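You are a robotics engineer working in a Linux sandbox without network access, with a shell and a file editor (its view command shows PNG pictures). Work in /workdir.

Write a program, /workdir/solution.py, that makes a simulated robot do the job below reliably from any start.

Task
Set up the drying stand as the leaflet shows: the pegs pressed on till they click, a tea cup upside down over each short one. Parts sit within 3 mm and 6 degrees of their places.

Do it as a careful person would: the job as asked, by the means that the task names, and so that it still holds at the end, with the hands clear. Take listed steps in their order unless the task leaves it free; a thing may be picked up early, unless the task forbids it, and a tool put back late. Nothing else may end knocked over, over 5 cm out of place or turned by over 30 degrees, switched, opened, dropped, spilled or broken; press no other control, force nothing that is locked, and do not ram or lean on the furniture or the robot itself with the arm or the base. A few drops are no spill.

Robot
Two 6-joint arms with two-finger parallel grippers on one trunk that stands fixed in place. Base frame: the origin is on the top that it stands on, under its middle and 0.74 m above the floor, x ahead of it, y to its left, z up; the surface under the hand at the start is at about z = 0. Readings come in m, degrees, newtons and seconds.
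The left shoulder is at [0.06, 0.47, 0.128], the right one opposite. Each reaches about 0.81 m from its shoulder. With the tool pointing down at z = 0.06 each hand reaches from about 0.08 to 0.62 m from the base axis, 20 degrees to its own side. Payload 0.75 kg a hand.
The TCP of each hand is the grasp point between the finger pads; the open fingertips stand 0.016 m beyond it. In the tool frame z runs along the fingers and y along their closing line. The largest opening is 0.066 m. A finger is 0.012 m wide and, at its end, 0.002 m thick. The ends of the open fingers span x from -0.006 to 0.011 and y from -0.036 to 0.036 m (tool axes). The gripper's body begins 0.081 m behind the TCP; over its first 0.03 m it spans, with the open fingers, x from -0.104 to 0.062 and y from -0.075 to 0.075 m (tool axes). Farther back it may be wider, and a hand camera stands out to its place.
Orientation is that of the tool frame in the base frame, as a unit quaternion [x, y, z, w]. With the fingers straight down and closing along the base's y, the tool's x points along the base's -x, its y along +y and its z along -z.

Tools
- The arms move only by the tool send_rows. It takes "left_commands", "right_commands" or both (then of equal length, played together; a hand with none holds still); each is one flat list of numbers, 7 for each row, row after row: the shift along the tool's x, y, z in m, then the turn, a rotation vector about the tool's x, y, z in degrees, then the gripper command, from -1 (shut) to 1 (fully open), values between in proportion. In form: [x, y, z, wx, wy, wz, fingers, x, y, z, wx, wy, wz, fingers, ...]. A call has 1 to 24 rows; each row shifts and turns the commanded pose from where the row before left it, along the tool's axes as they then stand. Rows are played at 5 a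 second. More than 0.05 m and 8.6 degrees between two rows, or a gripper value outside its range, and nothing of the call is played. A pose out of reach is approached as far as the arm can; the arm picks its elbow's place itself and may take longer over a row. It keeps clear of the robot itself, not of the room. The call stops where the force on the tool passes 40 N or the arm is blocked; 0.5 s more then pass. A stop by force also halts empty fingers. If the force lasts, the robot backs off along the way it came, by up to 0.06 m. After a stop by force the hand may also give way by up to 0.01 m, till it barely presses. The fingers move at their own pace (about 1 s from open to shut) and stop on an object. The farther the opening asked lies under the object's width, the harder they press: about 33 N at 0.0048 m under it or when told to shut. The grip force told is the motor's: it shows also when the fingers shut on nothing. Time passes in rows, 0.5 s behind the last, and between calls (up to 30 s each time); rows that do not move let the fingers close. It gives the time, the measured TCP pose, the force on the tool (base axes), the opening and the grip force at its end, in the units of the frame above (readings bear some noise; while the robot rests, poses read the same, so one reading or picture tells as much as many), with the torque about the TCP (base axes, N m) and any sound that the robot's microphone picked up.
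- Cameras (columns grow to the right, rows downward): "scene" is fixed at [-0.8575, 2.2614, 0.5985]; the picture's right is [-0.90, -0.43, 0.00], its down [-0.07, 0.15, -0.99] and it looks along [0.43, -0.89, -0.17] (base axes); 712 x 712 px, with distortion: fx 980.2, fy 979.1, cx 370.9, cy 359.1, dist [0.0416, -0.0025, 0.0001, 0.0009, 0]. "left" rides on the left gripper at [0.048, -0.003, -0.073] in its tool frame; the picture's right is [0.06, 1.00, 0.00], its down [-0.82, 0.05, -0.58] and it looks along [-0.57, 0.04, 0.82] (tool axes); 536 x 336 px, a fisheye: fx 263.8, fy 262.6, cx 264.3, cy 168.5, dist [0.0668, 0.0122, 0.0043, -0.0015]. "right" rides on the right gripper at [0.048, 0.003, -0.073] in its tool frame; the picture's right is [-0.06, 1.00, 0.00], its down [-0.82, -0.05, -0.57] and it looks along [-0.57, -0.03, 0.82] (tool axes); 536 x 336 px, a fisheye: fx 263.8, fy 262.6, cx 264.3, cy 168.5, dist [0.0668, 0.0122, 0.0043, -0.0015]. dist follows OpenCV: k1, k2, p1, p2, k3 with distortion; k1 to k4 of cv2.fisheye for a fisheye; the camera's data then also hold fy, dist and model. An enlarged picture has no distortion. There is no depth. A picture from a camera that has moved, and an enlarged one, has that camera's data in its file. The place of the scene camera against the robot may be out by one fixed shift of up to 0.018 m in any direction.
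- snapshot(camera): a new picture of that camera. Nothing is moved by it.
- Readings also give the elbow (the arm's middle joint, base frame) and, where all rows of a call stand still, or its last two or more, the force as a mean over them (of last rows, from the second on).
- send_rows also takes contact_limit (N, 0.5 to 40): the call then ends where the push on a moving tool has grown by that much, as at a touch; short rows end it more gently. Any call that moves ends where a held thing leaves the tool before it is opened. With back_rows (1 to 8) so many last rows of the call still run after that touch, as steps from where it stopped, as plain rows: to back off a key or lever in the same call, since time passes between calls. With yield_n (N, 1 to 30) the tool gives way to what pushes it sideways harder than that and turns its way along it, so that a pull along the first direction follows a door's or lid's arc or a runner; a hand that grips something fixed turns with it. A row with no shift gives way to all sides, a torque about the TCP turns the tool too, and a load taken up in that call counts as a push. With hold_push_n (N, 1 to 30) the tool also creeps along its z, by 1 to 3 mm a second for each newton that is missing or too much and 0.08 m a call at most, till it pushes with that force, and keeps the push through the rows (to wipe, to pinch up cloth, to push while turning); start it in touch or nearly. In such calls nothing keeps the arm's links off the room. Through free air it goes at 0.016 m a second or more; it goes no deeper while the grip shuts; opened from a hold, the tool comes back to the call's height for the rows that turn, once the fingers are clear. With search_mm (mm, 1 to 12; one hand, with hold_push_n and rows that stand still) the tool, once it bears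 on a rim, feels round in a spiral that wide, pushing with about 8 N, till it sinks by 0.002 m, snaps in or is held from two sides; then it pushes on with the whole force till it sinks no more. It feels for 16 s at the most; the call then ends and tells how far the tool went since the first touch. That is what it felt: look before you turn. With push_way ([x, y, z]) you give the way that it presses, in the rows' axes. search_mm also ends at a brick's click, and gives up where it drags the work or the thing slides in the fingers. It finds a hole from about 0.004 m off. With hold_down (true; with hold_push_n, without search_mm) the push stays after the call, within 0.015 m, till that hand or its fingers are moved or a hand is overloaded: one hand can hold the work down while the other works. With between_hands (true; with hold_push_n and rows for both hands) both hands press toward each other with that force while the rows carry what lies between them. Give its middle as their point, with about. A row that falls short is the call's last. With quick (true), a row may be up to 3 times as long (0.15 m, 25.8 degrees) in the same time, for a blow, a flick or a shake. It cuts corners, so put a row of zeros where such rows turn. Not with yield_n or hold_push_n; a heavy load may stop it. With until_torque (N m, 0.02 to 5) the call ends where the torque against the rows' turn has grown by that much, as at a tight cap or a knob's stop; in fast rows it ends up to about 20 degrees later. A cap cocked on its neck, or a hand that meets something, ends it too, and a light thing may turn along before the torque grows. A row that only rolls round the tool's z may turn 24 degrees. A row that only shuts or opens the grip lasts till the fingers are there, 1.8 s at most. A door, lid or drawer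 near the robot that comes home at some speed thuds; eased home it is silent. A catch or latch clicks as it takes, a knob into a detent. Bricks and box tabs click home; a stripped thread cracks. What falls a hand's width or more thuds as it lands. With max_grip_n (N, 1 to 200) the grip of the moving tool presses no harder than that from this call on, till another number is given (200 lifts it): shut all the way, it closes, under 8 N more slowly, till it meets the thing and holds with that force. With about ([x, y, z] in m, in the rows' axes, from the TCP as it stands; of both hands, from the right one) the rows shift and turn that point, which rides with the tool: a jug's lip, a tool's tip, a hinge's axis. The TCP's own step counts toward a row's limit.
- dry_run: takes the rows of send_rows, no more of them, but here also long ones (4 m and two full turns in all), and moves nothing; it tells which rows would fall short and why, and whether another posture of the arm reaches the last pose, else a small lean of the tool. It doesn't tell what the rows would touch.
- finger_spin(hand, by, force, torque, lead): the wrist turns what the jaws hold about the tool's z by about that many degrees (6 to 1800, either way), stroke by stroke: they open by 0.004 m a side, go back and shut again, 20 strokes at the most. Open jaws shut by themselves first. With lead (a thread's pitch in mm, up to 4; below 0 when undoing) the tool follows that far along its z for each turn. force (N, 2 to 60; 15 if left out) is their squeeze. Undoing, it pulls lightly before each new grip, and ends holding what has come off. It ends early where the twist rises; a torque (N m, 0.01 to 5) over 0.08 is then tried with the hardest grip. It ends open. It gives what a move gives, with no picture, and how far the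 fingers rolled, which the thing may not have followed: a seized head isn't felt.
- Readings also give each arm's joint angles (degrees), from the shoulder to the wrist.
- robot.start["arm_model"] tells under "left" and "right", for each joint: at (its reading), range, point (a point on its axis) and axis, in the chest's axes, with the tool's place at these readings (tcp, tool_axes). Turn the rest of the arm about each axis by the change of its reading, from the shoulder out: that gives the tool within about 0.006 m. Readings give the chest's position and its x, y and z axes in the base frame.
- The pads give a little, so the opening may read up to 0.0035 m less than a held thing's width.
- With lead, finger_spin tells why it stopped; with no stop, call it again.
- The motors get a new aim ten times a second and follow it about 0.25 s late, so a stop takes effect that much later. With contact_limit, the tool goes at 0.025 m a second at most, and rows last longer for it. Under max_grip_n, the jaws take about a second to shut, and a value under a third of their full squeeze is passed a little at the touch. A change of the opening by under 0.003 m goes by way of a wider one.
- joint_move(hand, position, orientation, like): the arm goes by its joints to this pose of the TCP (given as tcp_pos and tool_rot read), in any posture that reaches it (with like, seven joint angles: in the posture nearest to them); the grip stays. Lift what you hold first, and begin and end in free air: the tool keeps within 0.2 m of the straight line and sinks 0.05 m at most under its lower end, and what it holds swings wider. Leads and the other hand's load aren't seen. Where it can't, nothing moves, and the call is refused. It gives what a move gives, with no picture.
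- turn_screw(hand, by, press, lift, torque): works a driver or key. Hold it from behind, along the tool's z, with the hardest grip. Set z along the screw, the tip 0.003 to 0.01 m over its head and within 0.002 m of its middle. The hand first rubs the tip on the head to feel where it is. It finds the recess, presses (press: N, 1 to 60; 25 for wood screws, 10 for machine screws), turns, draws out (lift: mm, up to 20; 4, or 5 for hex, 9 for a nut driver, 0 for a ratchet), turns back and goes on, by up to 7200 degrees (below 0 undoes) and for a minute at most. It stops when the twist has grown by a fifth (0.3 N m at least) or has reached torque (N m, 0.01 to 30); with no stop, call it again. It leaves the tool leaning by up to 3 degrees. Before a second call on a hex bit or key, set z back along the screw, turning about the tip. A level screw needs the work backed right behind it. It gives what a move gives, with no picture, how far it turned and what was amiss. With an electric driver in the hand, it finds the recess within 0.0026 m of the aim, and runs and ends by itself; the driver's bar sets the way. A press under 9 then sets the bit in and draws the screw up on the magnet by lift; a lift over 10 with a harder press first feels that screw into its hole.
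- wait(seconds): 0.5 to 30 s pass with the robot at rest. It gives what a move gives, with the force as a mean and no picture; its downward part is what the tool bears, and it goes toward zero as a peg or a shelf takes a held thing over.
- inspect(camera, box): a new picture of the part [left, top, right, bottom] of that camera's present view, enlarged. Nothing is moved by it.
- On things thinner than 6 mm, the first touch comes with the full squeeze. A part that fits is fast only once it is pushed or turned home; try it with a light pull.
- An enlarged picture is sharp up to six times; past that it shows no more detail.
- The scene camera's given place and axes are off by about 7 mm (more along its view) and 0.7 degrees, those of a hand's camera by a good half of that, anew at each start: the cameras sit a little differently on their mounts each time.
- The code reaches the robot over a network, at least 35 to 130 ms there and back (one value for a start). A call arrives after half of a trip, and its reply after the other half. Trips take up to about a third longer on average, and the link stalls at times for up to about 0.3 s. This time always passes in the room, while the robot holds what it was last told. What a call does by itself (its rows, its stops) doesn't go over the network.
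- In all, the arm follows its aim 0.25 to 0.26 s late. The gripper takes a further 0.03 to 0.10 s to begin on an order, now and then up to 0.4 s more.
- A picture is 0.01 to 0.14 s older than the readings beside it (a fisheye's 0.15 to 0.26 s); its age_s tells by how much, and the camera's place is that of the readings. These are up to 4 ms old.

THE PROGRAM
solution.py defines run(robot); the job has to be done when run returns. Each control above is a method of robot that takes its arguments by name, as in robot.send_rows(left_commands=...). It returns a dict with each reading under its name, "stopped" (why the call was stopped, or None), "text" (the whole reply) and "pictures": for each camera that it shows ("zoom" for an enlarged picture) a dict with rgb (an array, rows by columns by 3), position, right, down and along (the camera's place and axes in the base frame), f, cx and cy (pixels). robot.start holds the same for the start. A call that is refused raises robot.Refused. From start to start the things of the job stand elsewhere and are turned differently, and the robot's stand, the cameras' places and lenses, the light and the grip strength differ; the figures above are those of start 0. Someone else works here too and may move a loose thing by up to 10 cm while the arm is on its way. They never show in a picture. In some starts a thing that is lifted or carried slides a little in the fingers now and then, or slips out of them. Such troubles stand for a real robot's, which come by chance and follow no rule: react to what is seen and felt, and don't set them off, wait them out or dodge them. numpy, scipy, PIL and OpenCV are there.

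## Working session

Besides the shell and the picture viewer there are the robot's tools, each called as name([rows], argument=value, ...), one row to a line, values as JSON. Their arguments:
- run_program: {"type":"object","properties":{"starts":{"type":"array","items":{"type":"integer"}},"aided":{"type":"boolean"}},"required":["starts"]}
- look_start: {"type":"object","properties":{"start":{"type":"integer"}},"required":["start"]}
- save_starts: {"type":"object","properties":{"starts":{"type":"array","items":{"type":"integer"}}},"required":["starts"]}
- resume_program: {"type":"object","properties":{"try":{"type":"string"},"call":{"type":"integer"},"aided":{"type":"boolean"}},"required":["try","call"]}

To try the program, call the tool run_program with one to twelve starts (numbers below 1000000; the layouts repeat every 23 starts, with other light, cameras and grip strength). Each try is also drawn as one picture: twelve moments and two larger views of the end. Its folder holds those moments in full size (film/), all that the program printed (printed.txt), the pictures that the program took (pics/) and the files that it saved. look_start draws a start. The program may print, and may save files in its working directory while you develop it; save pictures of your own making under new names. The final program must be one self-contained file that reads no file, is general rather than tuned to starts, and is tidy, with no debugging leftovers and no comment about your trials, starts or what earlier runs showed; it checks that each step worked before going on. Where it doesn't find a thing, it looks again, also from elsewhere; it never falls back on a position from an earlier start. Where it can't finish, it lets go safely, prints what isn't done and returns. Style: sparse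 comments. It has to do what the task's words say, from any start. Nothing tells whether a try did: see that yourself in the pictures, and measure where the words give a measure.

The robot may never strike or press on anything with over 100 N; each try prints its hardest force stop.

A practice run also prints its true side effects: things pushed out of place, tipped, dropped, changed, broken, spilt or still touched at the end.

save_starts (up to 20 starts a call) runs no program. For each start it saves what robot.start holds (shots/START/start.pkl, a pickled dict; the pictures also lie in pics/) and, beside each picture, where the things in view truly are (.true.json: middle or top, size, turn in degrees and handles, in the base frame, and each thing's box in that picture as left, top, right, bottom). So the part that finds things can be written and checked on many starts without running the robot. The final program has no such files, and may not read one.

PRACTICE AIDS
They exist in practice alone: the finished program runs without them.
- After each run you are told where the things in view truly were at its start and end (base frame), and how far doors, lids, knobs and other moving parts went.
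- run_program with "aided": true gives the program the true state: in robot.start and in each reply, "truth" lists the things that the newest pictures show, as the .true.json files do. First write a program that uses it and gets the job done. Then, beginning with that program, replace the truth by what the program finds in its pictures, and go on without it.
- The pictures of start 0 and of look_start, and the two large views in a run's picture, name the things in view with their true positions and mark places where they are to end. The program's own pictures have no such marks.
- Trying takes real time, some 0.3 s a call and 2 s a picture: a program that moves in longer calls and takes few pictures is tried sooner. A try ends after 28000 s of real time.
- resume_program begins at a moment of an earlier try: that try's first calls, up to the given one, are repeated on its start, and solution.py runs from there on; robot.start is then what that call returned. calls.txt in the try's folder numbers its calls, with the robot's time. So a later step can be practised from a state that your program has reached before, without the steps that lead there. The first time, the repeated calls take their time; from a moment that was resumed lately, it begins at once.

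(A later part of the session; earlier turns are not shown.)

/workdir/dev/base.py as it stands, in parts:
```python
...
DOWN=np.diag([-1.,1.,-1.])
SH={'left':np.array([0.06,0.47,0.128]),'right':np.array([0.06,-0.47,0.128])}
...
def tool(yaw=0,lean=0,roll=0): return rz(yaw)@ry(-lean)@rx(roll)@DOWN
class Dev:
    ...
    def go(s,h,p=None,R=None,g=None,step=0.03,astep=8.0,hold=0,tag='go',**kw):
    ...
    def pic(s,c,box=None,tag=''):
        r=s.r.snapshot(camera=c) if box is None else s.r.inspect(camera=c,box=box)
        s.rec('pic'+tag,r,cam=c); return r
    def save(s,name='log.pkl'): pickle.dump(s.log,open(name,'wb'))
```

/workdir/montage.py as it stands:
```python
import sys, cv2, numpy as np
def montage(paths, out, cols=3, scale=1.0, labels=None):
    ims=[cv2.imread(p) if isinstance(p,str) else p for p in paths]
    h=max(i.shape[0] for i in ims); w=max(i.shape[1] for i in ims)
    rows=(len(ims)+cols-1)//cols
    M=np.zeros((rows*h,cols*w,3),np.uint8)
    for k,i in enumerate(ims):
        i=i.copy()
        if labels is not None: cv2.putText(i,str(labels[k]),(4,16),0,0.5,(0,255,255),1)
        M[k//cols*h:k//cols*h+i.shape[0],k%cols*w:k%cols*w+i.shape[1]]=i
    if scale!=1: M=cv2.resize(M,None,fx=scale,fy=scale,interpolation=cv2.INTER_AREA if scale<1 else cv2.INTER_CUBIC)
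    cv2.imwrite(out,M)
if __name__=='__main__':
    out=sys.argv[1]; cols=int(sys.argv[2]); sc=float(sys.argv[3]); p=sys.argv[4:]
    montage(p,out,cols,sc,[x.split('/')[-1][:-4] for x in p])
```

View /workdir/tmp/a.png

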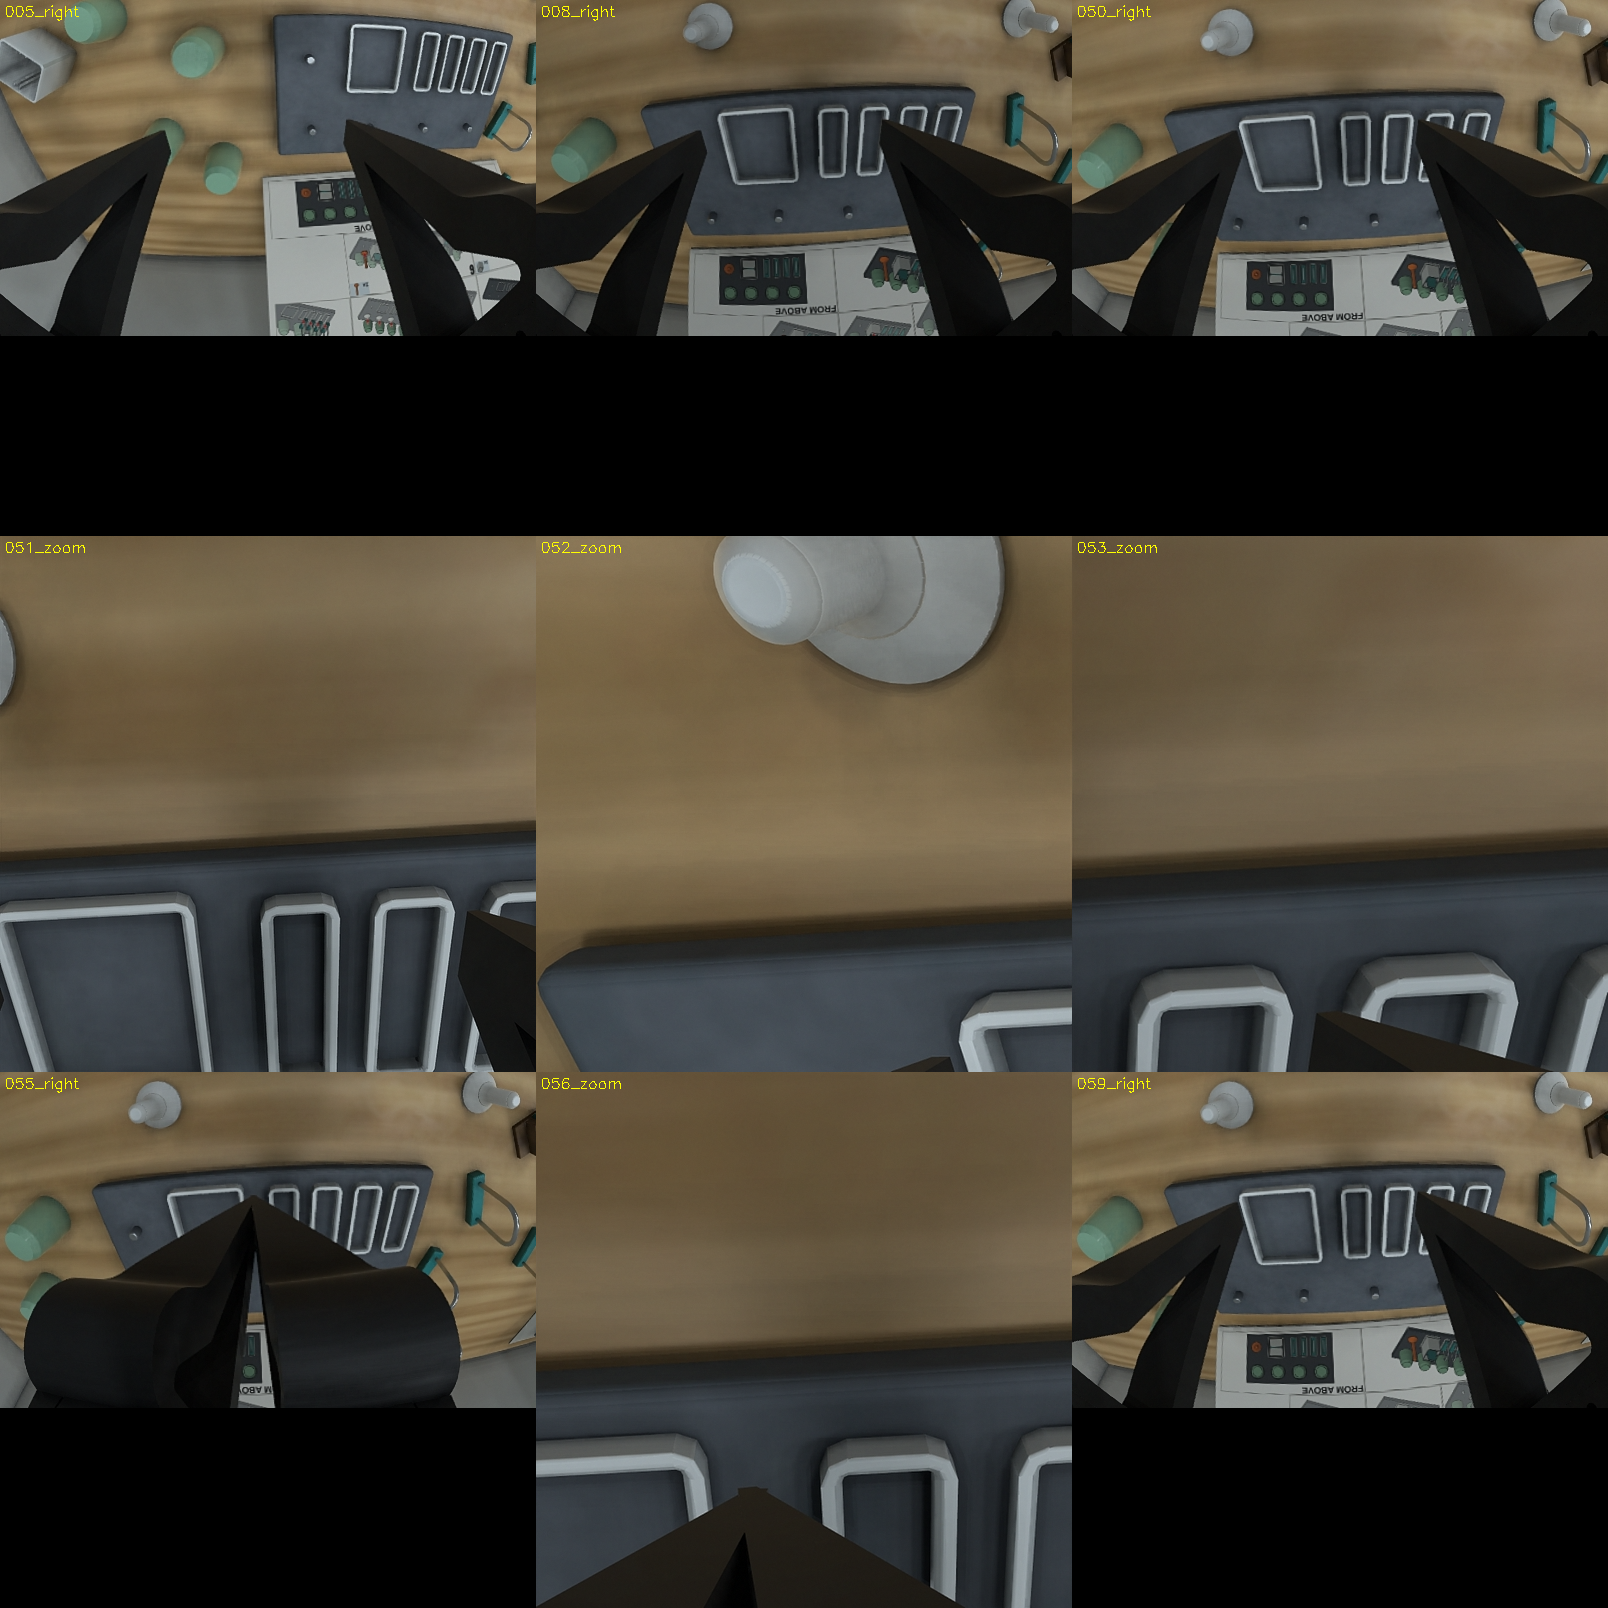

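```bash
cd /workdir; cat > dev/kin.py <<'E'
import numpy as np
from scipy.spatial.transform import Rotation as Rot
L2T=np.array([[0,0,1.],[0,1,0],[-1,0,0]])
def Rx(a): c,s=np.cos(a),np.sin(a); return np.array([[1,0,0],[0,c,-s],[0,s,c]])
def Ry(a): c,s=np.cos(a),np.sin(a); return np.array([[c,0,s],[0,1,0],[-s,0,c]])
def Rz(a): c,s=np.cos(a),np.sin(a); return np.array([[c,-s,0],[s,c,0],[0,0,1]])
UA=np.array([0.05955,0,0.3]); FA=0.3; TL=0.1997
def chain(h,q):
    p=SH[h].copy(); pts=[p]; R=Rz(q[0]); ax=[R[:,2]]
    R=R@Ry(q[1]); pts.append(p); ax.append(R[:,1]); p=p+R@UA
    R=R@Ry(q[2]); pts.append(p); ax.append(R[:,1]); p=p+R[:,0]*FA
    R=R@Rx(q[3]); pts.append(p); ax.append(R[:,0])
    R=R@Ry(q[4]); pts.append(p); ax.append(R[:,1])
    R=R@Rx(q[5]); pts.append(p); ax.append(R[:,0])
    return p+R[:,0]*TL,R@L2T,np.array(pts),np.array(ax)
def fk(h,q): return chain(h,q)[:2]
def ik(h,p,R):
    Rl=R@L2T.T; w=p-Rl[:,0]*TL-SH[h]
    q0=np.arctan2(w[1],w[0]); r=np.hypot(w[0],w[1]); d=np.hypot(r,w[2]); a=np.linalg.norm(UA)
    if d>a+FA-1e-4: return None
    up=np.arctan2(w[2],r)+np.arccos((a*a+d*d-FA*FA)/(2*a*d))
    q1=np.arctan2(UA[2],UA[0])-up
    q2=-np.arctan2(w[2]-a*np.sin(up),r-a*np.cos(up))-q1
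    M=(Rz(q0)@Ry(q1+q2)).T@Rl
    q4=np.arccos(np.clip(M[0,0],-1,1)); q3=np.arctan2(M[1,0],-M[2,0]); q5=np.arctan2(M[0,1],M[0,2])
    return np.array([q0,q1,q2,q3,q4,q5])
E
cat > dev/e2.py <<'E'
def run(robot):
    d=Dev(robot); rng=np.random.default_rng(1)
    S=np.array([0.385,-0.13])
    park={'left':[0.3,0.42,0.26],'right':[0.3,-0.47,0.26]}
    d.go('left',park['left']); d.go('right',park['right'])
    for h in ('right','left'):
        for g in (1,0.2,-0.6,-1,1):
            d.go(h,g=g,hold=3); d.pic(h,tag='finger')
        n=0
        while n<36:
            az=np.degrees(np.arctan2(S[1]-SH[h][1],S[0]-SH[h][0]))
            yaw=az+rng.uniform(-80,80); lean=rng.uniform(-10,30); roll=rng.uniform(-15,15)
            z=rng.uniform(0.15,0.3); R=tool(yaw,lean,roll)
            look=R@np.array([-0.35,0,0.94])
            p=np.array([*(S+rng.uniform(-0.06,0.06,2)),0.02])-look*(z-0.02)/-look[2]
            q=ik(h,p,R)
            if q is None or q[2]<-1.0 or abs(q[3])>0.7 or q[4]<0.4 or q[4]>2.1 or p[0]>0.41 or p[0]<0.17 or (p[0]-SH[h][0])**2+(p[1]-SH[h][1])**2<0.04: continue
            if (p+R@np.array([-0.104,0,-0.08]))[0]>0.52: continue
            n+=1
            d.go(h,p,R,hold=2); d.pic(h,tag='cal')
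            if n%3==0:
                for k in range(3):
                    q=q+rng.uniform(-1,1,6)*np.radians([1,1,1,2,2,2])
                    d.go(h,*fk(h,q),hold=1); d.pic(h,tag='cal2')
        d.go(h,park[h],DOWN)
    d.save()
E
cat dev/base.py dev/kin.py dev/e2.py > solution.py; python3 - <<'E'
exec(open('/workdir/dev/base.py').read()); exec(open('/workdir/dev/kin.py').read())
L=pickle.load(open('/workdir/runs/005_start1/log.pkl','rb'))
for e in L[:12]+L[-12:]:
    if 'right_tcp_pos' in e:
        p=np.array(e['right_tcp_pos']);R=Rot.from_quat(e['right_tool_rot']).as_matrix()
        q=ik('right',p,R); print(np.degrees(q).round(2),e['right_joint angles'],np.abs(fk('right',q)[0]-p).max().round(6),np.abs(fk('right',q)[1]-R).max().round(6),(chain('right',q)[2][2]-e['right_elbow']).round(4))
    else:
        s=e['state']; p=np.array(s['right_tcp_pos']);R=Rot.from_quat(s['right_tool_rot']).as_matrix()
        for c,v in e['pics'].items(): print(c,(R.T@(v['position']-p)).round(4),(R.T@np.array([v['right'],v['down'],v['along']]).T).T.round(3).tolist(),v['f'],v['cx'],v['cy'],e['taken'])
E
```

```text
[ 17.07 -21.62   8.04  -0.24 104.01  16.79] [17.0, -21.6, 0.0, 98.0, -0.1, 104.1, 16.7] 0.0 0.0 [ 0.0016  0.0013 -0.002 ]
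[32.12 -7.63  4.61 -0.42 94.09 31.75] [32.1, -7.6, 0.0, 94.6, -0.4, 94.1, 31.8] 0.0 0.0 [ 0.0018  0.0025 -0.0001]
[32.31 -7.42  4.46 -0.47 93.93 31.94] [32.2, -7.4, 0.0, 94.5, -0.4, 94.0, 31.9] 0.0 0.0 [-0.0003  0.0002 -0.0007]
[32.25 -7.41  4.41 -0.38 93.91 31.88] [32.2, -7.4, 0.0, 94.5, -0.4, 93.9, 31.9] 0.0 0.0 [-0.0003  0.0002 -0.0007]
[32.25 -7.39  4.37 -0.38 93.93 31.88] [32.2, -7.4, 0.0, 94.4, -0.4, 93.9, 31.9] 0.0 0.0 [-0.0002  0.0002 -0.0007]
right [ 0.0479  0.0028 -0.0728] [[-0.062, 0.998, -0.001], [-0.816, -0.051, -0.575], [-0.574, -0.035, 0.818]] 263.8 264.3 168.5 
[57.94  9.26  1.51 -0.29 80.54 57.76] [58.0, 9.2, 0.0, 91.5, -0.3, 80.5, 57.7] 0.0 0.0 [-0.0006 -0.0017  0.0005]
right [ 0.0481  0.0032 -0.0727] [[-0.061, 0.998, -0.001], [-0.816, -0.05, -0.576], [-0.575, -0.034, 0.817]] 263.8 264.3 168.5 
[58.06  9.52  1.31 -0.38 80.42 57.9 ] [58.0, 9.5, 0.0, 91.4, -0.3, 80.4, 57.8] 0.0 0.0 [-0.0022  0.0021  0.0002]
[57.93  9.58  1.17 -0.32 80.4  57.75] [57.9, 9.5, 0.0, 91.2, -0.3, 80.4, 57.8] 0.0 0.0 [-0.0007  0.0017  0.0022]
[57.69  9.76  0.85 -0.36 80.37 57.63] [57.7, 9.8, 0.0, 90.8, -0.3, 80.4, 57.5] 0.0 0.0 [-0.0007 -0.0022 -0.0016]
[57.42  9.91  0.6  -0.31 80.39 57.25] [57.5, 9.9, 0.0, 90.6, -0.3, 80.4, 57.3] 0.0 0.0 [-0.0004  0.0001  0.0008]
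[ 5.835e+01  1.043e+01  7.000e-02 -3.200e-01  8.132e+01  5.818e+01] [58.3, 10.4, 0.0, 90.1, -0.3, 81.3, 58.2] 0.0 0.0 [-0.0001  0.0027 -0.0009]
[58.33 10.35  0.39 -0.3  80.83 58.16] [58.3, 10.4, 0.0, 90.3, -0.3, 80.9, 58.2] 0.0 0.0 [-0.0003  0.0023 -0.0008]
[58.31 10.39  0.65 -0.3  80.53 58.13] [58.3, 10.4, 0.0, 90.7, -0.3, 80.5, 58.2] 0.0 0.0 [-0.0001  0.0025 -0.0009]
right [ 0.048   0.003  -0.0726] [[-0.062, 0.998, -0.001], [-0.816, -0.051, -0.575], [-0.574, -0.035, 0.818]] 263.8 264.3 168.5 
Traceback (most recent call last):
  File "<stdin>", line 9, in <module>
KeyError: 'taken'
```

run_program(starts=[1,7])

```text
start 1: the program ran to its end; ended at 271 s after 312 calls; force stops 0; side effects: none; picture: runs/006_start1/film.png
truly, at the start (base frame, m): stone slab middle [0.387, -0.123, 0.016], turned -89.0 degrees; small tea cup middle [0.332, -0.367, 0.03], turned 104.0 degrees; saucer hoop middle [0.406, 0.25, 0.038], turned -92.0 degrees; small tea cup middle [0.277, -0.48, 0.03], turned 100.0 degrees; saucer hoop middle [0.331, 0.108, 0.038], turned -70.0 degrees; small tea cup middle [0.49, -0.359, 0.03], turned 73.0 degrees; saucer hoop middle [0.575, 0.157, 0.038], turned -110.0 degrees; small tea cup middle [0.446, -0.438, 0.03], turned 87.0 degrees; saucer hoop middle [0.43, 0.073, 0.038], turned -105.0 degrees; spoon holder middle [0.308, -0.579, 0.035], turned -42.0 degrees; teal divider middle [0.25, 0.166, 0.05], turned -54.0 degrees; short peg middle [0.178, 0.008, 0.024], turned -89.0 degrees; short peg middle [0.237, -0.203, 0.024], turned 98.0 degrees; short peg middle [0.12, -0.168, 0.024], turned 40.0 degrees; short peg middle [0.222, 0.078, 0.024], turned 51.0 degrees; tall flask peg middle [0.081, -0.325, 0.055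], turned -109.0 degrees
truly, at the end (base frame, m): stone slab middle [0.387, -0.123, 0.016], turned -89.0 degrees; small tea cup middle [0.332, -0.367, 0.03], turned 104.0 degrees; saucer hoop middle [0.406, 0.25, 0.038], turned -92.0 degrees; small tea cup middle [0.277, -0.48, 0.03], turned 100.0 degrees; saucer hoop middle [0.331, 0.108, 0.038], turned -70.0 degrees; small tea cup middle [0.49, -0.359, 0.03], turned 73.0 degrees; saucer hoop middle [0.575, 0.157, 0.038], turned -110.0 degrees; small tea cup middle [0.446, -0.438, 0.03], turned 87.0 degrees; saucer hoop middle [0.43, 0.073, 0.038], turned -105.0 degrees; spoon holder middle [0.308, -0.579, 0.035], turned -42.0 degrees; teal divider middle [0.25, 0.166, 0.05], turned -54.0 degrees; short peg middle [0.178, 0.008, 0.024], turned -89.0 degrees; short peg middle [0.237, -0.203, 0.024], turned 98.0 degrees; short peg middle [0.12, -0.168, 0.024], turned 40.0 degrees; short peg middle [0.222, 0.078, 0.024], turned 51.0 degrees; tall flask peg middle [0.081, -0.325, 0.055], turned -109.0 degrees

start 7: the program ran to its end; ended at 280 s after 312 calls; force stops 0; side effects: none; picture: runs/006_start7/film.png
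truly, at the start (base frame, m): stone slab middle [0.4, -0.179, 0.016], turned -88.0 degrees; small tea cup middle [0.339, -0.389, 0.03], turned 76.0 degrees; saucer hoop middle [0.345, 0.144, 0.038], turned -125.0 degrees; small tea cup middle [0.326, -0.494, 0.03], turned 76.0 degrees; saucer hoop middle [0.347, 0.075, 0.038], turned -86.0 degrees; small tea cup middle [0.448, -0.415, 0.03], turned 82.0 degrees; saucer hoop middle [0.555, 0.14, 0.038], turned -65.0 degrees; small tea cup middle [0.463, -0.509, 0.03], turned 107.0 degrees; saucer hoop middle [0.451, 0.059, 0.038], turned -103.0 degrees; spoon holder middle [0.214, -0.484, 0.035], turned -95.0 degrees; teal divider middle [0.256, 0.031, 0.05], turned -61.0 degrees; short peg middle [0.276, 0.181, 0.024], turned 6.0 degrees; short peg middle [0.207, -0.37, 0.024], turned 160.0 degrees; short peg middle [0.239, -0.267, 0.024], turned -120.0 degrees; short peg middle [0.25, -0.132, 0.024], turned 26.0 degrees; tall flask peg middle [0.126, 0.023, 0.055], turned -5.0 degrees
truly, at the end (base frame, m): stone slab middle [0.4, -0.179, 0.016], turned -88.0 degrees; small tea cup middle [0.339, -0.389, 0.03], turned 76.0 degrees; saucer hoop middle [0.345, 0.144, 0.038], turned -125.0 degrees; small tea cup middle [0.326, -0.494, 0.03], turned 76.0 degrees; saucer hoop middle [0.347, 0.075, 0.038], turned -86.0 degrees; small tea cup middle [0.448, -0.415, 0.03], turned 82.0 degrees; saucer hoop middle [0.555, 0.14, 0.038], turned -65.0 degrees; small tea cup middle [0.463, -0.509, 0.03], turned 107.0 degrees; saucer hoop middle [0.451, 0.059, 0.038], turned -103.0 degrees; spoon holder middle [0.214, -0.484, 0.035], turned -95.0 degrees; teal divider middle [0.256, 0.031, 0.05], turned -61.0 degrees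; short peg middle [0.276, 0.181, 0.024], turned 6.0 degrees; short peg middle [0.207, -0.37, 0.024], turned 160.0 degrees; short peg middle [0.239, -0.267, 0.024], turned -120.0 degrees; short peg middle [0.25, -0.132, 0.024], turned 26.0 degrees; tall flask peg middle [0.126, 0.023, 0.055], turned -5.0 degrees
```

```bash
cd /workdir; cat runs/006_start1/printed.txt | head; ls -la --time-style=full-iso runs/006_start1/solution.py runs/006_start1/log.pkl runs/006_start7/solution.py runs/006_start7/log.pkl; python3 - <<'E'
import cv2, json, numpy as np
im=cv2.imread('runs/003_start10/pics/006_zoom.png'); c=json.load(open('runs/003_start10/pics/006_zoom.json')); print(c)
R=np.array([c['right'],c['down'],c['along']]); p=np.array(c['position'])
def bp(u,v,z):
    d=R.T@np.array([(u-c['cx'])/c['f'],(v-c['cy'])/c['f'],1]); return p+d*(z-p[2])/d[2]
cs=np.array([bp(*x,0.02) for x in [(49,140),(689,199),(663,556),(11,495)]])
print(cs, np.linalg.norm(cs-np.roll(cs,1,0),axis=1))
o=cs.mean(0); ex=(cs[0]+cs[1]-cs[2]-cs[3]); ex/=np.linalg.norm(ex); ey=np.cross([0,0,1],ex)
# rectified picture in the slab's frame, 5 px/mm
for z,name in ((0.027,'a'),):
    xs=0.1-np.arange(1000)/5000; ys=0.17-np.arange(1700)/5000
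    X,Y=np.meshgrid(xs,ys,indexing='ij'); P=o+X[...,None]*ex+Y[...,None]*ey; P[...,2]=z
    Q=(P-p)@R.T; u=Q[...,0]/Q[...,2]*c['f']+c['cx']; v=Q[...,1]/Q[...,2]*c['f']+c['cy']
    r=cv2.remap(im,u.astype('f4'),v.astype('f4'),cv2.INTER_CUBIC)
    g=r.mean(2)
    row=g[680:720].mean(0); col=g[:,1080:1120].mean(1); col2=g[:,200:230].mean(1)
    def ed(a,ax):
        t=(a>125).astype(int); i=np.nonzero(np.diff(t))[0]; return np.round(ax[i]*1e3-0.1,1)
    print('y',ed(row,ys)); print('x holder',ed(col,xs)); print('x hoop',ed(col2,xs))
for s in [(125,218),(283,233),(442,249),(602,264),(598,444)]:
    P=bp(*s,0.032)-o; print(round(P@ex*1e3,1),round(P@ey*1e3,1))
E
```

```text
-rw-r--r-- 1 agent agent 83782375 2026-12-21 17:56:55.075908003 +0000 runs/006_start1/log.pkl
-rw-r--r-- 1 agent agent     5065 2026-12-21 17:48:30.444684423 +0000 runs/006_start1/solution.py
-rw-r--r-- 1 agent agent 83782627 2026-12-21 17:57:00.287908183 +0000 runs/006_start7/log.pkl
-rw-r--r-- 1 agent agent     5065 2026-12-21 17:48:31.089589780 +0000 runs/006_start7/solution.py
{'position': [0.0439, -0.0441, 1.1929], 'right': [0.0396, -0.9992, 0.0], 'down': [-0.9905, -0.0392, -0.1317], 'along': [0.1316, 0.0052, -0.9913], 'f': 2466.8, 'cx': 182.2, 'cy': 730.3, 'age_s': 0.04}
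[[ 0.49176278  0.03965209  0.02      ]
 [ 0.47395595 -0.27752798  0.02      ]
 [ 0.29389572 -0.26719434  0.02      ]
 [ 0.31153702  0.04971557  0.02      ]] [0.1805065  0.31767952 0.18035651 0.31740054]
y [140.7 137.9 119.3 115.7 104.7 101.9  83.3  79.7  68.5  65.7  47.3  43.7
  32.5  29.9  11.3  10.9  10.5   7.9 -13.3 -16.1 -74.3 -78.3]
x holder [ -0.3  -4.3 -76.5 -79.3]
x hoop [ -3.1  -7.1 -73.5 -76.1]
49.7 116.7
49.6 39.2
48.9 -38.6
48.9 -116.8
-40.9 -121.5
```

```bash
cd /workdir; cat > dev/cam.py <<'E'
import cv2
class View:
    """A picture with its lens; R (columns right, down, along) and p place it."""
    def __init__(s,d):
        s.rgb=np.asarray(d['rgb']); s.f=np.array([d['f'],d.get('fy',d['f'])]); s.c=np.array([d['cx'],d['cy']])
        s.model=d.get('model','pin'); s.k=np.array(d.get('dist',[0]*5),float)
        s.p=np.array(d['position'],float); s.R=Rot.from_matrix(np.array([d['right'],d['down'],d['along']]).T).as_matrix()
        s.gray=cv2.cvtColor(s.rgb,cv2.COLOR_RGB2GRAY).astype('f4'); s.h,s.w=s.gray.shape
    def lens(s,Q):
        if s.model=='fisheye':
            r=np.hypot(Q[...,0],Q[...,1])+1e-12; t=np.minimum(np.arctan2(r,Q[...,2]),1.6); t2=t*t
            m=Q[...,:2]*(t*(1+t2*(s.k[0]+t2*(s.k[1]+t2*(s.k[2]+t2*s.k[3]))))/r)[...,None]
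        else:
            m=Q[...,:2]/np.maximum(Q[...,2:],1e-4)
            if s.model=='radial':
                r2=np.minimum((m*m).sum(-1,keepdims=True),2); m=m*(1+r2*(s.k[0]+r2*s.k[1]))
        return m*s.f+s.c
    def proj(s,P,R=None,p=None):
        return s.lens((P-(s.p if p is None else p))@(s.R if R is None else R))
    def rays(s,uv):
        m=(np.asarray(uv,float)-s.c)/s.f; r=np.linalg.norm(m,axis=-1,keepdims=True)+1e-12; t=r
        if s.model=='fisheye':
            for _ in range(12):
                t2=t*t; t=r/(1+t2*(s.k[0]+t2*(s.k[1]+t2*(s.k[2]+t2*s.k[3]))))
            return np.concatenate([m/r*np.sin(t),np.cos(t)],-1)
        if s.model=='radial':
            for _ in range(6): t=r/(1+t*t*(s.k[0]+t*t*s.k[1]))
        d=np.concatenate([m/r*t,np.ones_like(r)],-1); return d/np.linalg.norm(d,axis=-1,keepdims=True)
    def ground(s,uv,z):
        d=s.rays(uv)@s.R.T; return s.p+d*((z-s.p[2])/np.minimum(d[...,2:],-1e-6))
    def inside(s,uv,m=2): return (uv[...,0]>m)&(uv[...,0]<s.w-1-m)&(uv[...,1]>m)&(uv[...,1]<s.h-1-m)
def sample(img,uv):
    u=uv.astype('f4'); 
    if u.ndim==2: return cv2.remap(img,u[None,:,0],u[None,:,1],cv2.INTER_LINEAR,borderMode=cv2.BORDER_REPLICATE)[0]
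    return cv2.remap(img,u[...,0],u[...,1],cv2.INTER_LINEAR,borderMode=cv2.BORDER_REPLICATE)
def rotv(v): return Rot.from_rotvec(v).as_matrix()
E
cat > dev/slab0.py <<'E'
from scipy.optimize import least_squares
G=dict(top=0.02,ft=0.026,fx=-0.04,y0=0.128,pitch=0.036,hw=0.011,hl=0.035,hy=-0.046,bw=0.031,bl=0.038,sx=0.05,sp=0.078,tx=-0.04,ty=-0.122,st=0.032,ex=0.09,ey=0.16,ez=0.018)
def frames(G): return [(G['fx'],G['y0']-i*G['pitch'],G['hl'],G['hw']) for i in range(4)]+[(G['fx'],G['hy'],G['bl'],G['bw'])]
def studs(G): return np.array([[G['sx'],(1.5-i)*G['sp'],G['st']] for i in range(4)]+[[G['tx'],G['ty'],G['st']]])
def rect(cx,cy,a,b,z,na,nb,m):
    P=[];N=[]
    for s in (1,-1):
        for t in np.linspace(-1,1,na): P.append([cx+t*(a-m),cy+s*b,z]); N.append([0,s,0])
        for t in np.linspace(-1,1,nb): P.append([cx+s*a,cy+t*(b-m),z]); N.append([s,0,0])
    return np.array(P),np.array(N,float)
def ridges(G):
    a=[rect(*f,G['ft'],9,2 if f[3]<0.02 else 8,0.007) for f in frames(G)]
    return np.vstack([x[0] for x in a]),np.vstack([x[1] for x in a])
def outline(G,p):
    P,N=rect(0,0,G['ex'],G['ey'],G['ez'],16,28,0.01)
    near=((p-P)*N).sum(1)>0
    return P,N,near
def coarse(v,c0,yaw0):
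    res=0.002; n=300
    g=(np.arange(n)-n/2)*res; X,Y=np.meshgrid(g,g,indexing='ij')
    P=np.stack([X+c0[0],Y+c0[1],0*X+0.026],-1); uv=v.proj(P)
    rgb=sample(v.rgb.astype('f4'),uv); ok=v.inside(uv)
    w=rgb.min(2); ridge=w-cv2.morphologyEx(w,cv2.MORPH_OPEN,np.ones((5,5)))
    blue=((rgb[...,2]>rgb[...,0]*1.02)&(rgb[...,2]>35)&(rgb[...,1]<rgb[...,2]*1.05)).astype('f4')
    wood=(rgb[...,0]>rgb[...,2]*1.3)&(rgb[...,0]>60)
    ridge=np.clip(ridge/50,0,1)*ok*(cv2.blur(blue,(11,11))>0.4); ridge=cv2.GaussianBlur(ridge.astype('f4'),(0,0),1)
    wood=(wood&ok).astype('f4')
    best=None; Pm,_=ridges(G)
    for a in np.radians(np.arange(-12,12.1,2))+yaw0:
        for sc in (0.9,0.95,1,1.05,1.1):
            T=np.zeros((130,200),'f4'); 
            def px(P): return np.round(((P@Rz(a).T)[:,[1,0]]*sc/res+[100,65])*16).astype(np.int32)
            for cx,cy,l,w in frames(G): cv2.polylines(T,[px(np.array([[cx+l,cy+w,0],[cx+l,cy-w,0],[cx-l,cy-w,0],[cx-l,cy+w,0]]))],True,1,1,cv2.LINE_AA,4)
            T=cv2.GaussianBlur(T,(0,0),1); T=T-cv2.GaussianBlur(T,(0,0),4)
            B=np.zeros_like(T); cv2.fillPoly(B,[px(np.array([[.09,.16,0],[.09,-.16,0],[-.09,-.16,0],[-.09,.16,0]]))],1,8,4)
            S=cv2.matchTemplate(ridge,T,cv2.TM_CCORR)/sc-0.01*cv2.matchTemplate(wood,B,cv2.TM_CCORR)
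            _,m,_,l=cv2.minMaxLoc(S)
            if best is None or m>best[0]: best=(m,a,sc,np.array([c0[0]+(l[1]+65-n/2)*res,c0[1]+(l[0]+100-n/2)*res]))
    m,a,sc,c=best
    Pw=Pm@Rz(a).T*[sc,sc,1]+[*c,0]; uv=v.proj(Pw); ok=v.inside(uv)
    R0=Rz(a).T@v.R; p0=Rz(a).T@(v.p-[*c,0])
    x=least_squares(lambda x:np.r_[(v.proj(Pm[ok],rotv(x[3:])@R0,p0+x[:3])-uv[ok]).ravel(),x[3:]*200],np.zeros(6)).x
    return rotv(x[3:])@R0,p0+x[:3],m
def normals(v,P,N,R,p):
    uv=v.proj(P,R,p); T=np.cross(N,[0,0,1.]); t=v.proj(P+T*1e-4,R,p)-uv; t/=np.linalg.norm(t,axis=1,keepdims=True)+1e-12
    n=t[:,::-1]*[1,-1]; s=((v.proj(P+N*1e-4,R,p)-uv)*n).sum(1)
    return uv,n*np.sign(s)[:,None],t,np.abs(s)/1e-4
def peak(S,ts):
    i=np.clip(S.argmax(1),1,S.shape[1]-2); k=np.arange(len(S)); a,b,c=S[k,i-1],S[k,i],S[k,i+1]
    o=np.clip(0.5*(a-c)/np.minimum(a-2*b+c,-1e-6),-1,1)
    return ts[i]+o*(ts[1]-ts[0]),np.where((b>=a)&(b>=c),b,0)
def measure(v,R,p,rng,G=G):
    P,N=ridges(G); uv,n,t,sc=normals(v,P,N,R,p); ts=np.arange(-rng,rng+.01,0.5)
    def prof(img,uv,n,t,off): return np.mean([sample(img,uv[:,None]+n[:,None]*(ts[None,:,None]+off)+t[:,None]*k) for k in (-1,0,1)],0)
    w=np.maximum(sc*0.003,2.5)[:,None,None]; g=cv2.GaussianBlur(v.gray,(0,0),0.7)
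    S=(prof(g,uv,n,t,0)+prof(g,uv,n,t,w*0.25)+prof(g,uv,n,t,-w*0.25))/3; a=prof(g,uv,n,t,w); b=prof(g,uv,n,t,-w)
    o,s=peak(S-(a+b)/2,ts); ok=(s>22)&v.inside(uv,4)&(np.minimum(a,b).min(1)>30)
    out=[(ok,uv+n*o[:,None],n)]
    P,N,near=outline(G,p); uv,n,t,sc=normals(v,P,N,R,p)
    f=v.rgb.astype('f4'); c=cv2.GaussianBlur(f[...,0],(0,0),0.7)
    o,s=peak(prof(c,uv,n,t,1)-prof(c,uv,n,t,-1),ts); e=uv+n*o[:,None]; ins=sample(f,e-n*4); ou=sample(f,e+n*4)
    ok=(s>10)&v.inside(uv,5)&~near&(ins[:,2]>ins[:,0]*1.05)&(ins[:,2]>35)&(ou[:,0]>ou[:,2]*1.2)
    out.append((ok,e,n))
    return out
def resid(v,R,p,M,G=G):
    return np.concatenate([((v.proj(P[ok],R,p)-e[ok])*n[ok]).sum(1) for P,(ok,e,n) in zip((ridges(G)[0],outline(G,p)[0]),M)])
def track(v,R,p):
    for rng in (6,4,3,2):
        M=measure(v,R,p,rng)
        r=least_squares(lambda x:np.r_[resid(v,rotv(x[3:])@R,p+x[:3],M),x[3:]*5,x[:3]*20],np.zeros(6),loss='cauchy',f_scale=0.5)
        R=rotv(r.x[3:])@R; p=p+r.x[:3]
    return R,p,M,r
E
cat > t1.py <<'E'
for f in ('base','kin','cam','slab0'): exec(open(f'/workdir/dev/{f}.py').read())
from montage import montage
import sys
for st,c0,yaw in ((1,[0.387,-0.123],1),(7,[0.4,-0.179],2)):
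    L=pickle.load(open(f'runs/006_start{st}/log.pkl','rb')); out=[]; ims=[]
    for i,e in enumerate(L):
        if not e['tag'].startswith('piccal'): continue
        v=View(e['pics'][e['cam']]); R,p,m=coarse(v,c0,np.radians(yaw)); R,p,M,r=track(v,R,p)
        res=resid(v,R,p,M)
        out.append(dict(i=i,R=R,p=p,M=M,n=[int(x[0].sum()) for x in M],rms=np.median(np.abs(res)),m=m))
        im=v.rgb[...,::-1].copy()
        for P in (ridges(G)[0],outline(G,p)[0],studs(G)):
            for u in v.proj(P,R,p): cv2.circle(im,tuple(np.round(u*16).astype(int)),12,(0,0,255),-1,8,4)
        ims.append(im)
    print([(o['n'],round(o['rms'],2)) for o in out[::6]])
    pickle.dump(out,open(f'tmp/track{st}.pkl','wb'))
    montage(ims[::12],f'tmp/tr{st}.png',3)
E
time python3 t1.py
```

```text
[([97, 32], np.float64(0.17)), ([117, 37], np.float64(0.1)), ([88, 28], np.float64(0.05)), ([113, 30], np.float64(0.09)), ([102, 49], np.float64(0.14)), ([119, 48], np.float64(0.13)), ([122, 27], np.float64(0.08)), ([102, 60], np.float64(0.08)), ([122, 44], np.float64(0.11)), ([111, 28], np.float64(0.05)), ([104, 49], np.float64(0.16)), ([90, 34], np.float64(0.22)), ([110, 42], np.float64(0.1)), ([122, 44], np.float64(0.08)), ([85, 44], np.float64(0.12)), ([115, 29], np.float64(0.13)), ([117, 54], np.float64(0.13)), ([80, 42], np.float64(0.14)), ([122, 64], np.float64(0.18)), ([113, 43], np.float64(0.16)), ([122, 62], np.float64(0.17)), ([121, 53], np.float64(0.13)), ([122, 67], np.float64(0.18)), ([106, 38], np.float64(0.14))]
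[([95, 0], np.float64(0.08)), ([38, 0], np.float64(0.07)), ([23, 0], np.float64(0.12)), ([34, 0], np.float64(0.12)), ([38, 0], np.float64(0.23)), ([113, 2], np.float64(0.06)), ([31, 0], np.float64(0.16)), ([107, 1], np.float64(0.05)), ([116, 2], np.float64(0.07)), ([15, 0], np.float64(0.03)), ([37, 0], np.float64(0.12)), ([2, 0], np.float64(0.01)), ([40, 0], np.float64(0.21)), ([53, 0], np.float64(0.24)), ([3, 0], np.float64(0.0)), ([17, 0], np.float64(0.07)), ([40, 0], np.float64(0.1)), ([8, 0], np.float64(0.04)), ([53, 0], np.float64(0.33)), ([5, 0], np.float64(0.31)), ([46, 0], np.float64(0.13)), ([8, 0], np.float64(0.22)), ([59, 0], np.float64(0.19)), ([2, 0], np.float64(0.07))]
numpy/_core/fromnumeric.py:3860: RuntimeWarning: Mean of empty slice.
  return _methods._mean(a, axis=axis, dtype=dtype,
numpy/_core/_methods.py:144: RuntimeWarning: invalid value encountered in scalar divide
  ret = ret.dtype.type(ret / rcount)

real	7m14.618s
user	6m29.497s
sys	0m2.850s
```

View /workdir/tmp/tr1.png

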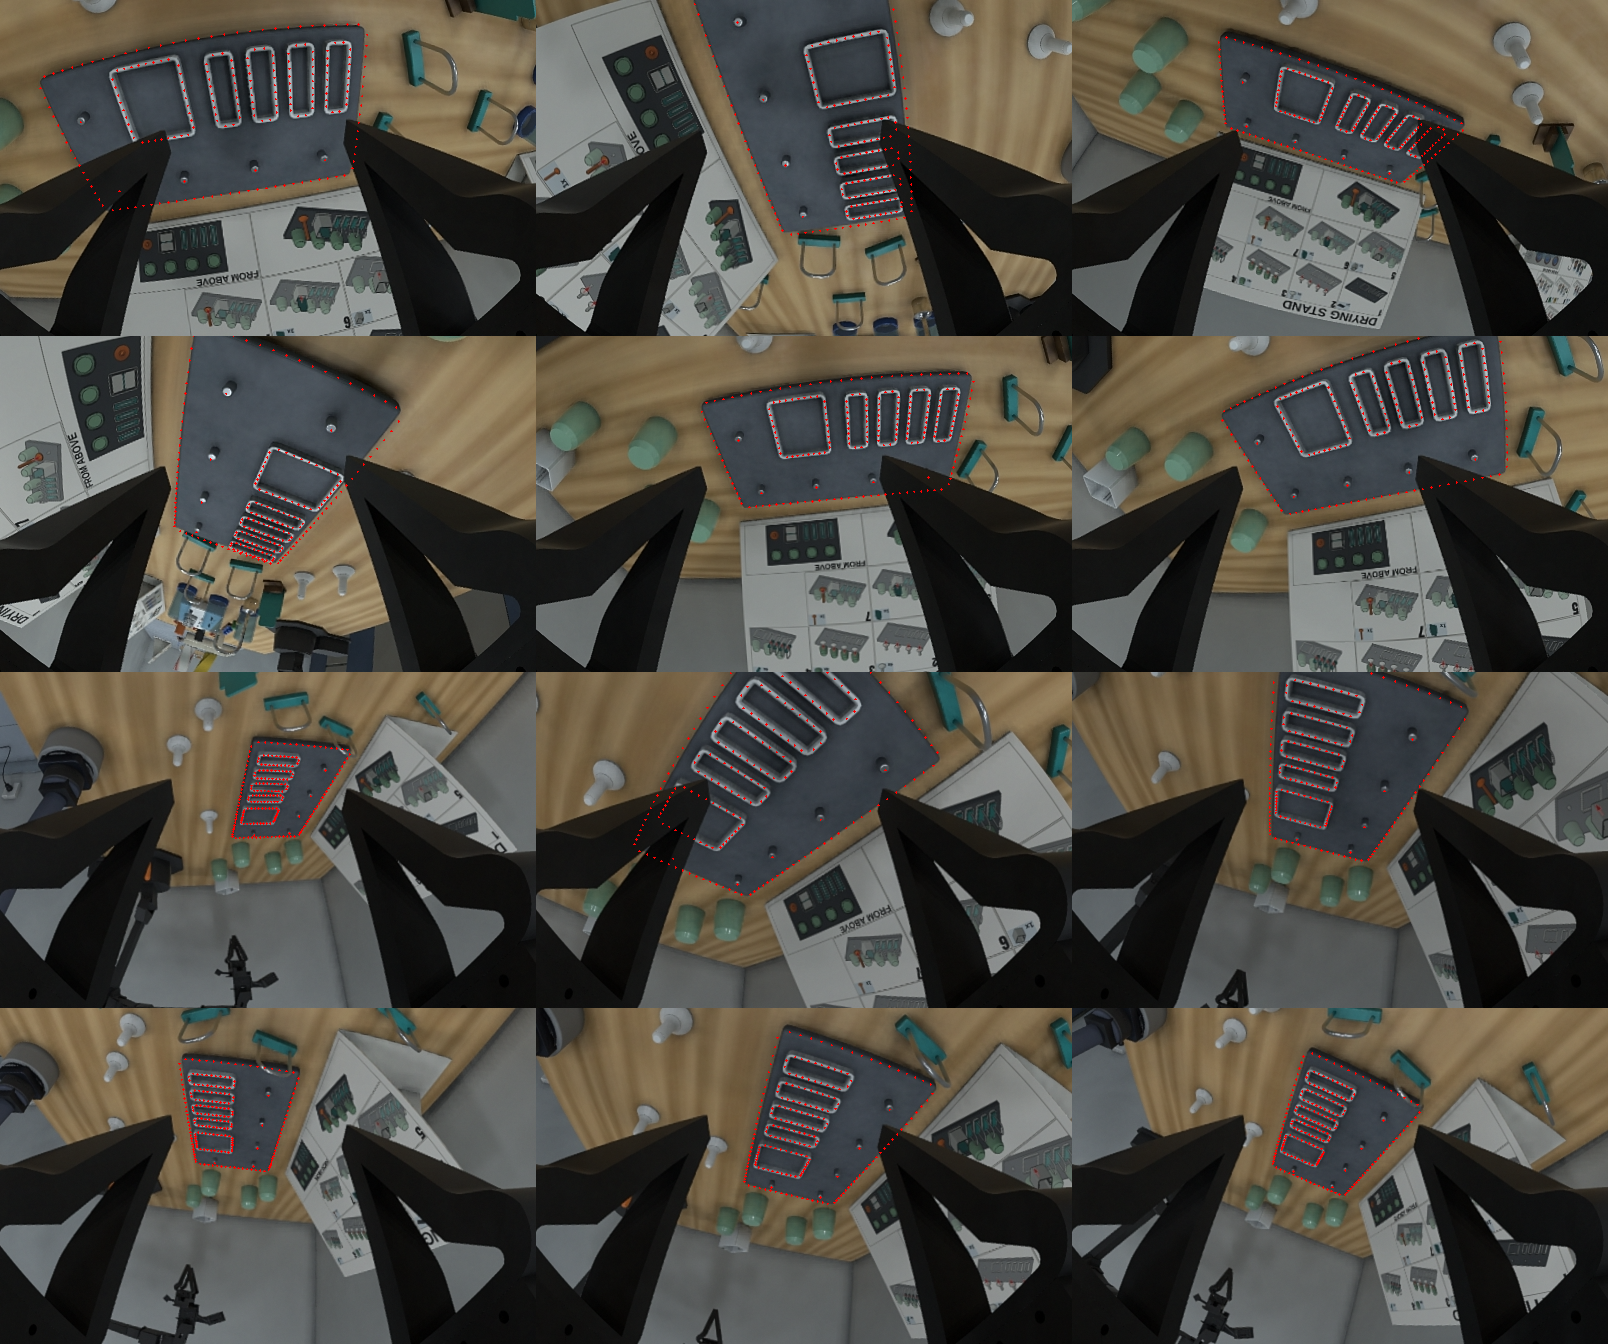

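```bash
cd /workdir; python3 - <<'E'
for f in ('base','kin','cam'): exec(open(f'/workdir/dev/{f}.py').read())
from montage import montage
ims=[]
for i in range(23):
    s=pickle.load(open(f'shots/{i}/start.pkl','rb')); o=[]
    for c in ('right','left'):
        f=s['pictures'][c]['rgb'].astype(float).reshape(-1,3)
        m=(f[:,0]>f[:,2]*1.3)&(f[:,0]>60)&(f[:,1]<f[:,0])&(f[:,1]>f[:,2]*1.1)
        w=np.median(f[m],0); r=np.median(f[m]/f[m][:,1:2],0)
        o.append(f"{c[0]} wood {w} {r.round(2)} fing {np.median(s['pictures'][c]['rgb'][200:230,150-(0):160].reshape(-1,3),0) if 0 else np.median(f[f.max(1)<45],0)}")
    print(i,*o)
    ims.append(cv2.resize(s['pictures']['right']['rgb'][...,::-1],None,fx=.6,fy=.6,interpolation=cv2.INTER_AREA))
montage(ims,'tmp/a.png',5,1,list(range(23)))
E
```

```text
0 r wood [111.  94.  70.] [1.17 1.   0.74] fing [18. 19. 19.] l wood [140. 115.  83.] [1.21 1.   0.73] fing [20. 19. 17.]
1 r wood [118. 101.  73.] [1.16 1.   0.72] fing [19. 19. 19.] l wood [124. 105.  77.] [1.17 1.   0.74] fing [18. 18. 18.]
2 r wood [125. 102.  72.] [1.22 1.   0.7 ] fing [23. 22. 21.] l wood [145. 114.  79.] [1.26 1.   0.7 ] fing [24. 21. 19.]
3 r wood [105.  87.  61.] [1.2 1.  0.7] fing [16. 16. 15.] l wood [130. 111.  81.] [1.16 1.   0.73] fing [20. 21. 19.]
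4 r wood [135. 114.  85.] [1.17 1.   0.74] fing [25. 26. 27.] l wood [123. 101.  74.] [1.21 1.   0.74] fing [21. 20. 19.]
5 r wood [146. 118.  79.] [1.23 1.   0.68] fing [27. 25. 22.] l wood [151. 132.  97.] [1.13 1.   0.73] fing [24. 26. 25.]
6 r wood [135. 113.  77.] [1.18 1.   0.68] fing [23. 23. 22.] l wood [136. 113.  75.] [1.19 1.   0.67] fing [22. 21. 18.]
7 r wood [136. 108.  70.] [1.26 1.   0.65] fing [25. 24. 21.] l wood [123.  94.  62.] [1.3  1.   0.65] fing [22. 20. 16.]
8 r wood [133. 111.  77.] [1.18 1.   0.69] fing [21. 21. 20.] l wood [171. 141.  99.] [1.2  1.   0.71] fing [27. 26. 23.]
9 r wood [134. 111.  77.] [1.2  1.   0.69] fing [22. 22. 20.] l wood [129. 106.  76.] [1.21 1.   0.72] fing [19. 19. 17.]
10 r wood [89. 77. 55.] [1.15 1.   0.72] fing [13. 14. 13.] l wood [100.  86.  63.] [1.16 1.   0.74] fing [16. 17. 17.]
11 r wood [134. 116.  83.] [1.14 1.   0.72] fing [26. 28. 28.] l wood [147. 124.  90.] [1.18 1.   0.72] fing [25. 26. 25.]
12 r wood [163. 136.  93.] [1.19 1.   0.68] fing [28. 27. 24.] l wood [129. 117.  85.] [1.1  1.   0.73] fing [19. 21. 19.]
13 r wood [116. 102.  73.] [1.13 1.   0.72] fing [19. 21. 21.] l wood [112.  94.  66.] [1.19 1.   0.71] fing [18. 18. 17.]
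14 r wood [120. 103.  73.] [1.15 1.   0.71] fing [22. 23. 23.] l wood [135. 114.  80.] [1.18 1.   0.7 ] fing [21. 21. 18.]
15 r wood [148. 120.  84.] [1.23 1.   0.7 ] fing [25. 24. 23.] l wood [153. 124.  89.] [1.22 1.   0.72] fing [25. 24. 22.]
16 r wood [112.  95.  71.] [1.18 1.   0.74] fing [20. 21. 21.] l wood [106.  90.  67.] [1.19 1.   0.75] fing [16. 17. 17.]
17 r wood [115.  96.  67.] [1.19 1.   0.7 ] fing [20. 20. 19.] l wood [120.  97.  68.] [1.23 1.   0.7 ] fing [18. 17. 15.]
18 r wood [120.  97.  67.] [1.24 1.   0.7 ] fing [19. 18. 16.] l wood [144. 123.  88.] [1.17 1.   0.72] fing [25. 25. 24.]
19 r wood [129. 106.  71.] [1.2  1.   0.68] fing [24. 24. 22.] l wood [165. 136.  94.] [1.2  1.   0.69] fing [27. 26. 24.]
20 r wood [99. 79. 53.] [1.24 1.   0.66] fing [15. 13. 12.] l wood [130. 102.  69.] [1.26 1.   0.67] fing [20. 18. 15.]
21 r wood [129. 101.  67.] [1.27 1.   0.66] fing [22. 20. 17.] l wood [124. 101.  70.] [1.22 1.   0.69] fing [16. 16. 13.]
22 r wood [148. 119.  80.] [1.23 1.   0.68] fing [22. 21. 19.] l wood [147. 121.  85.] [1.21 1.   0.71] fing [25. 24. 22.]
```

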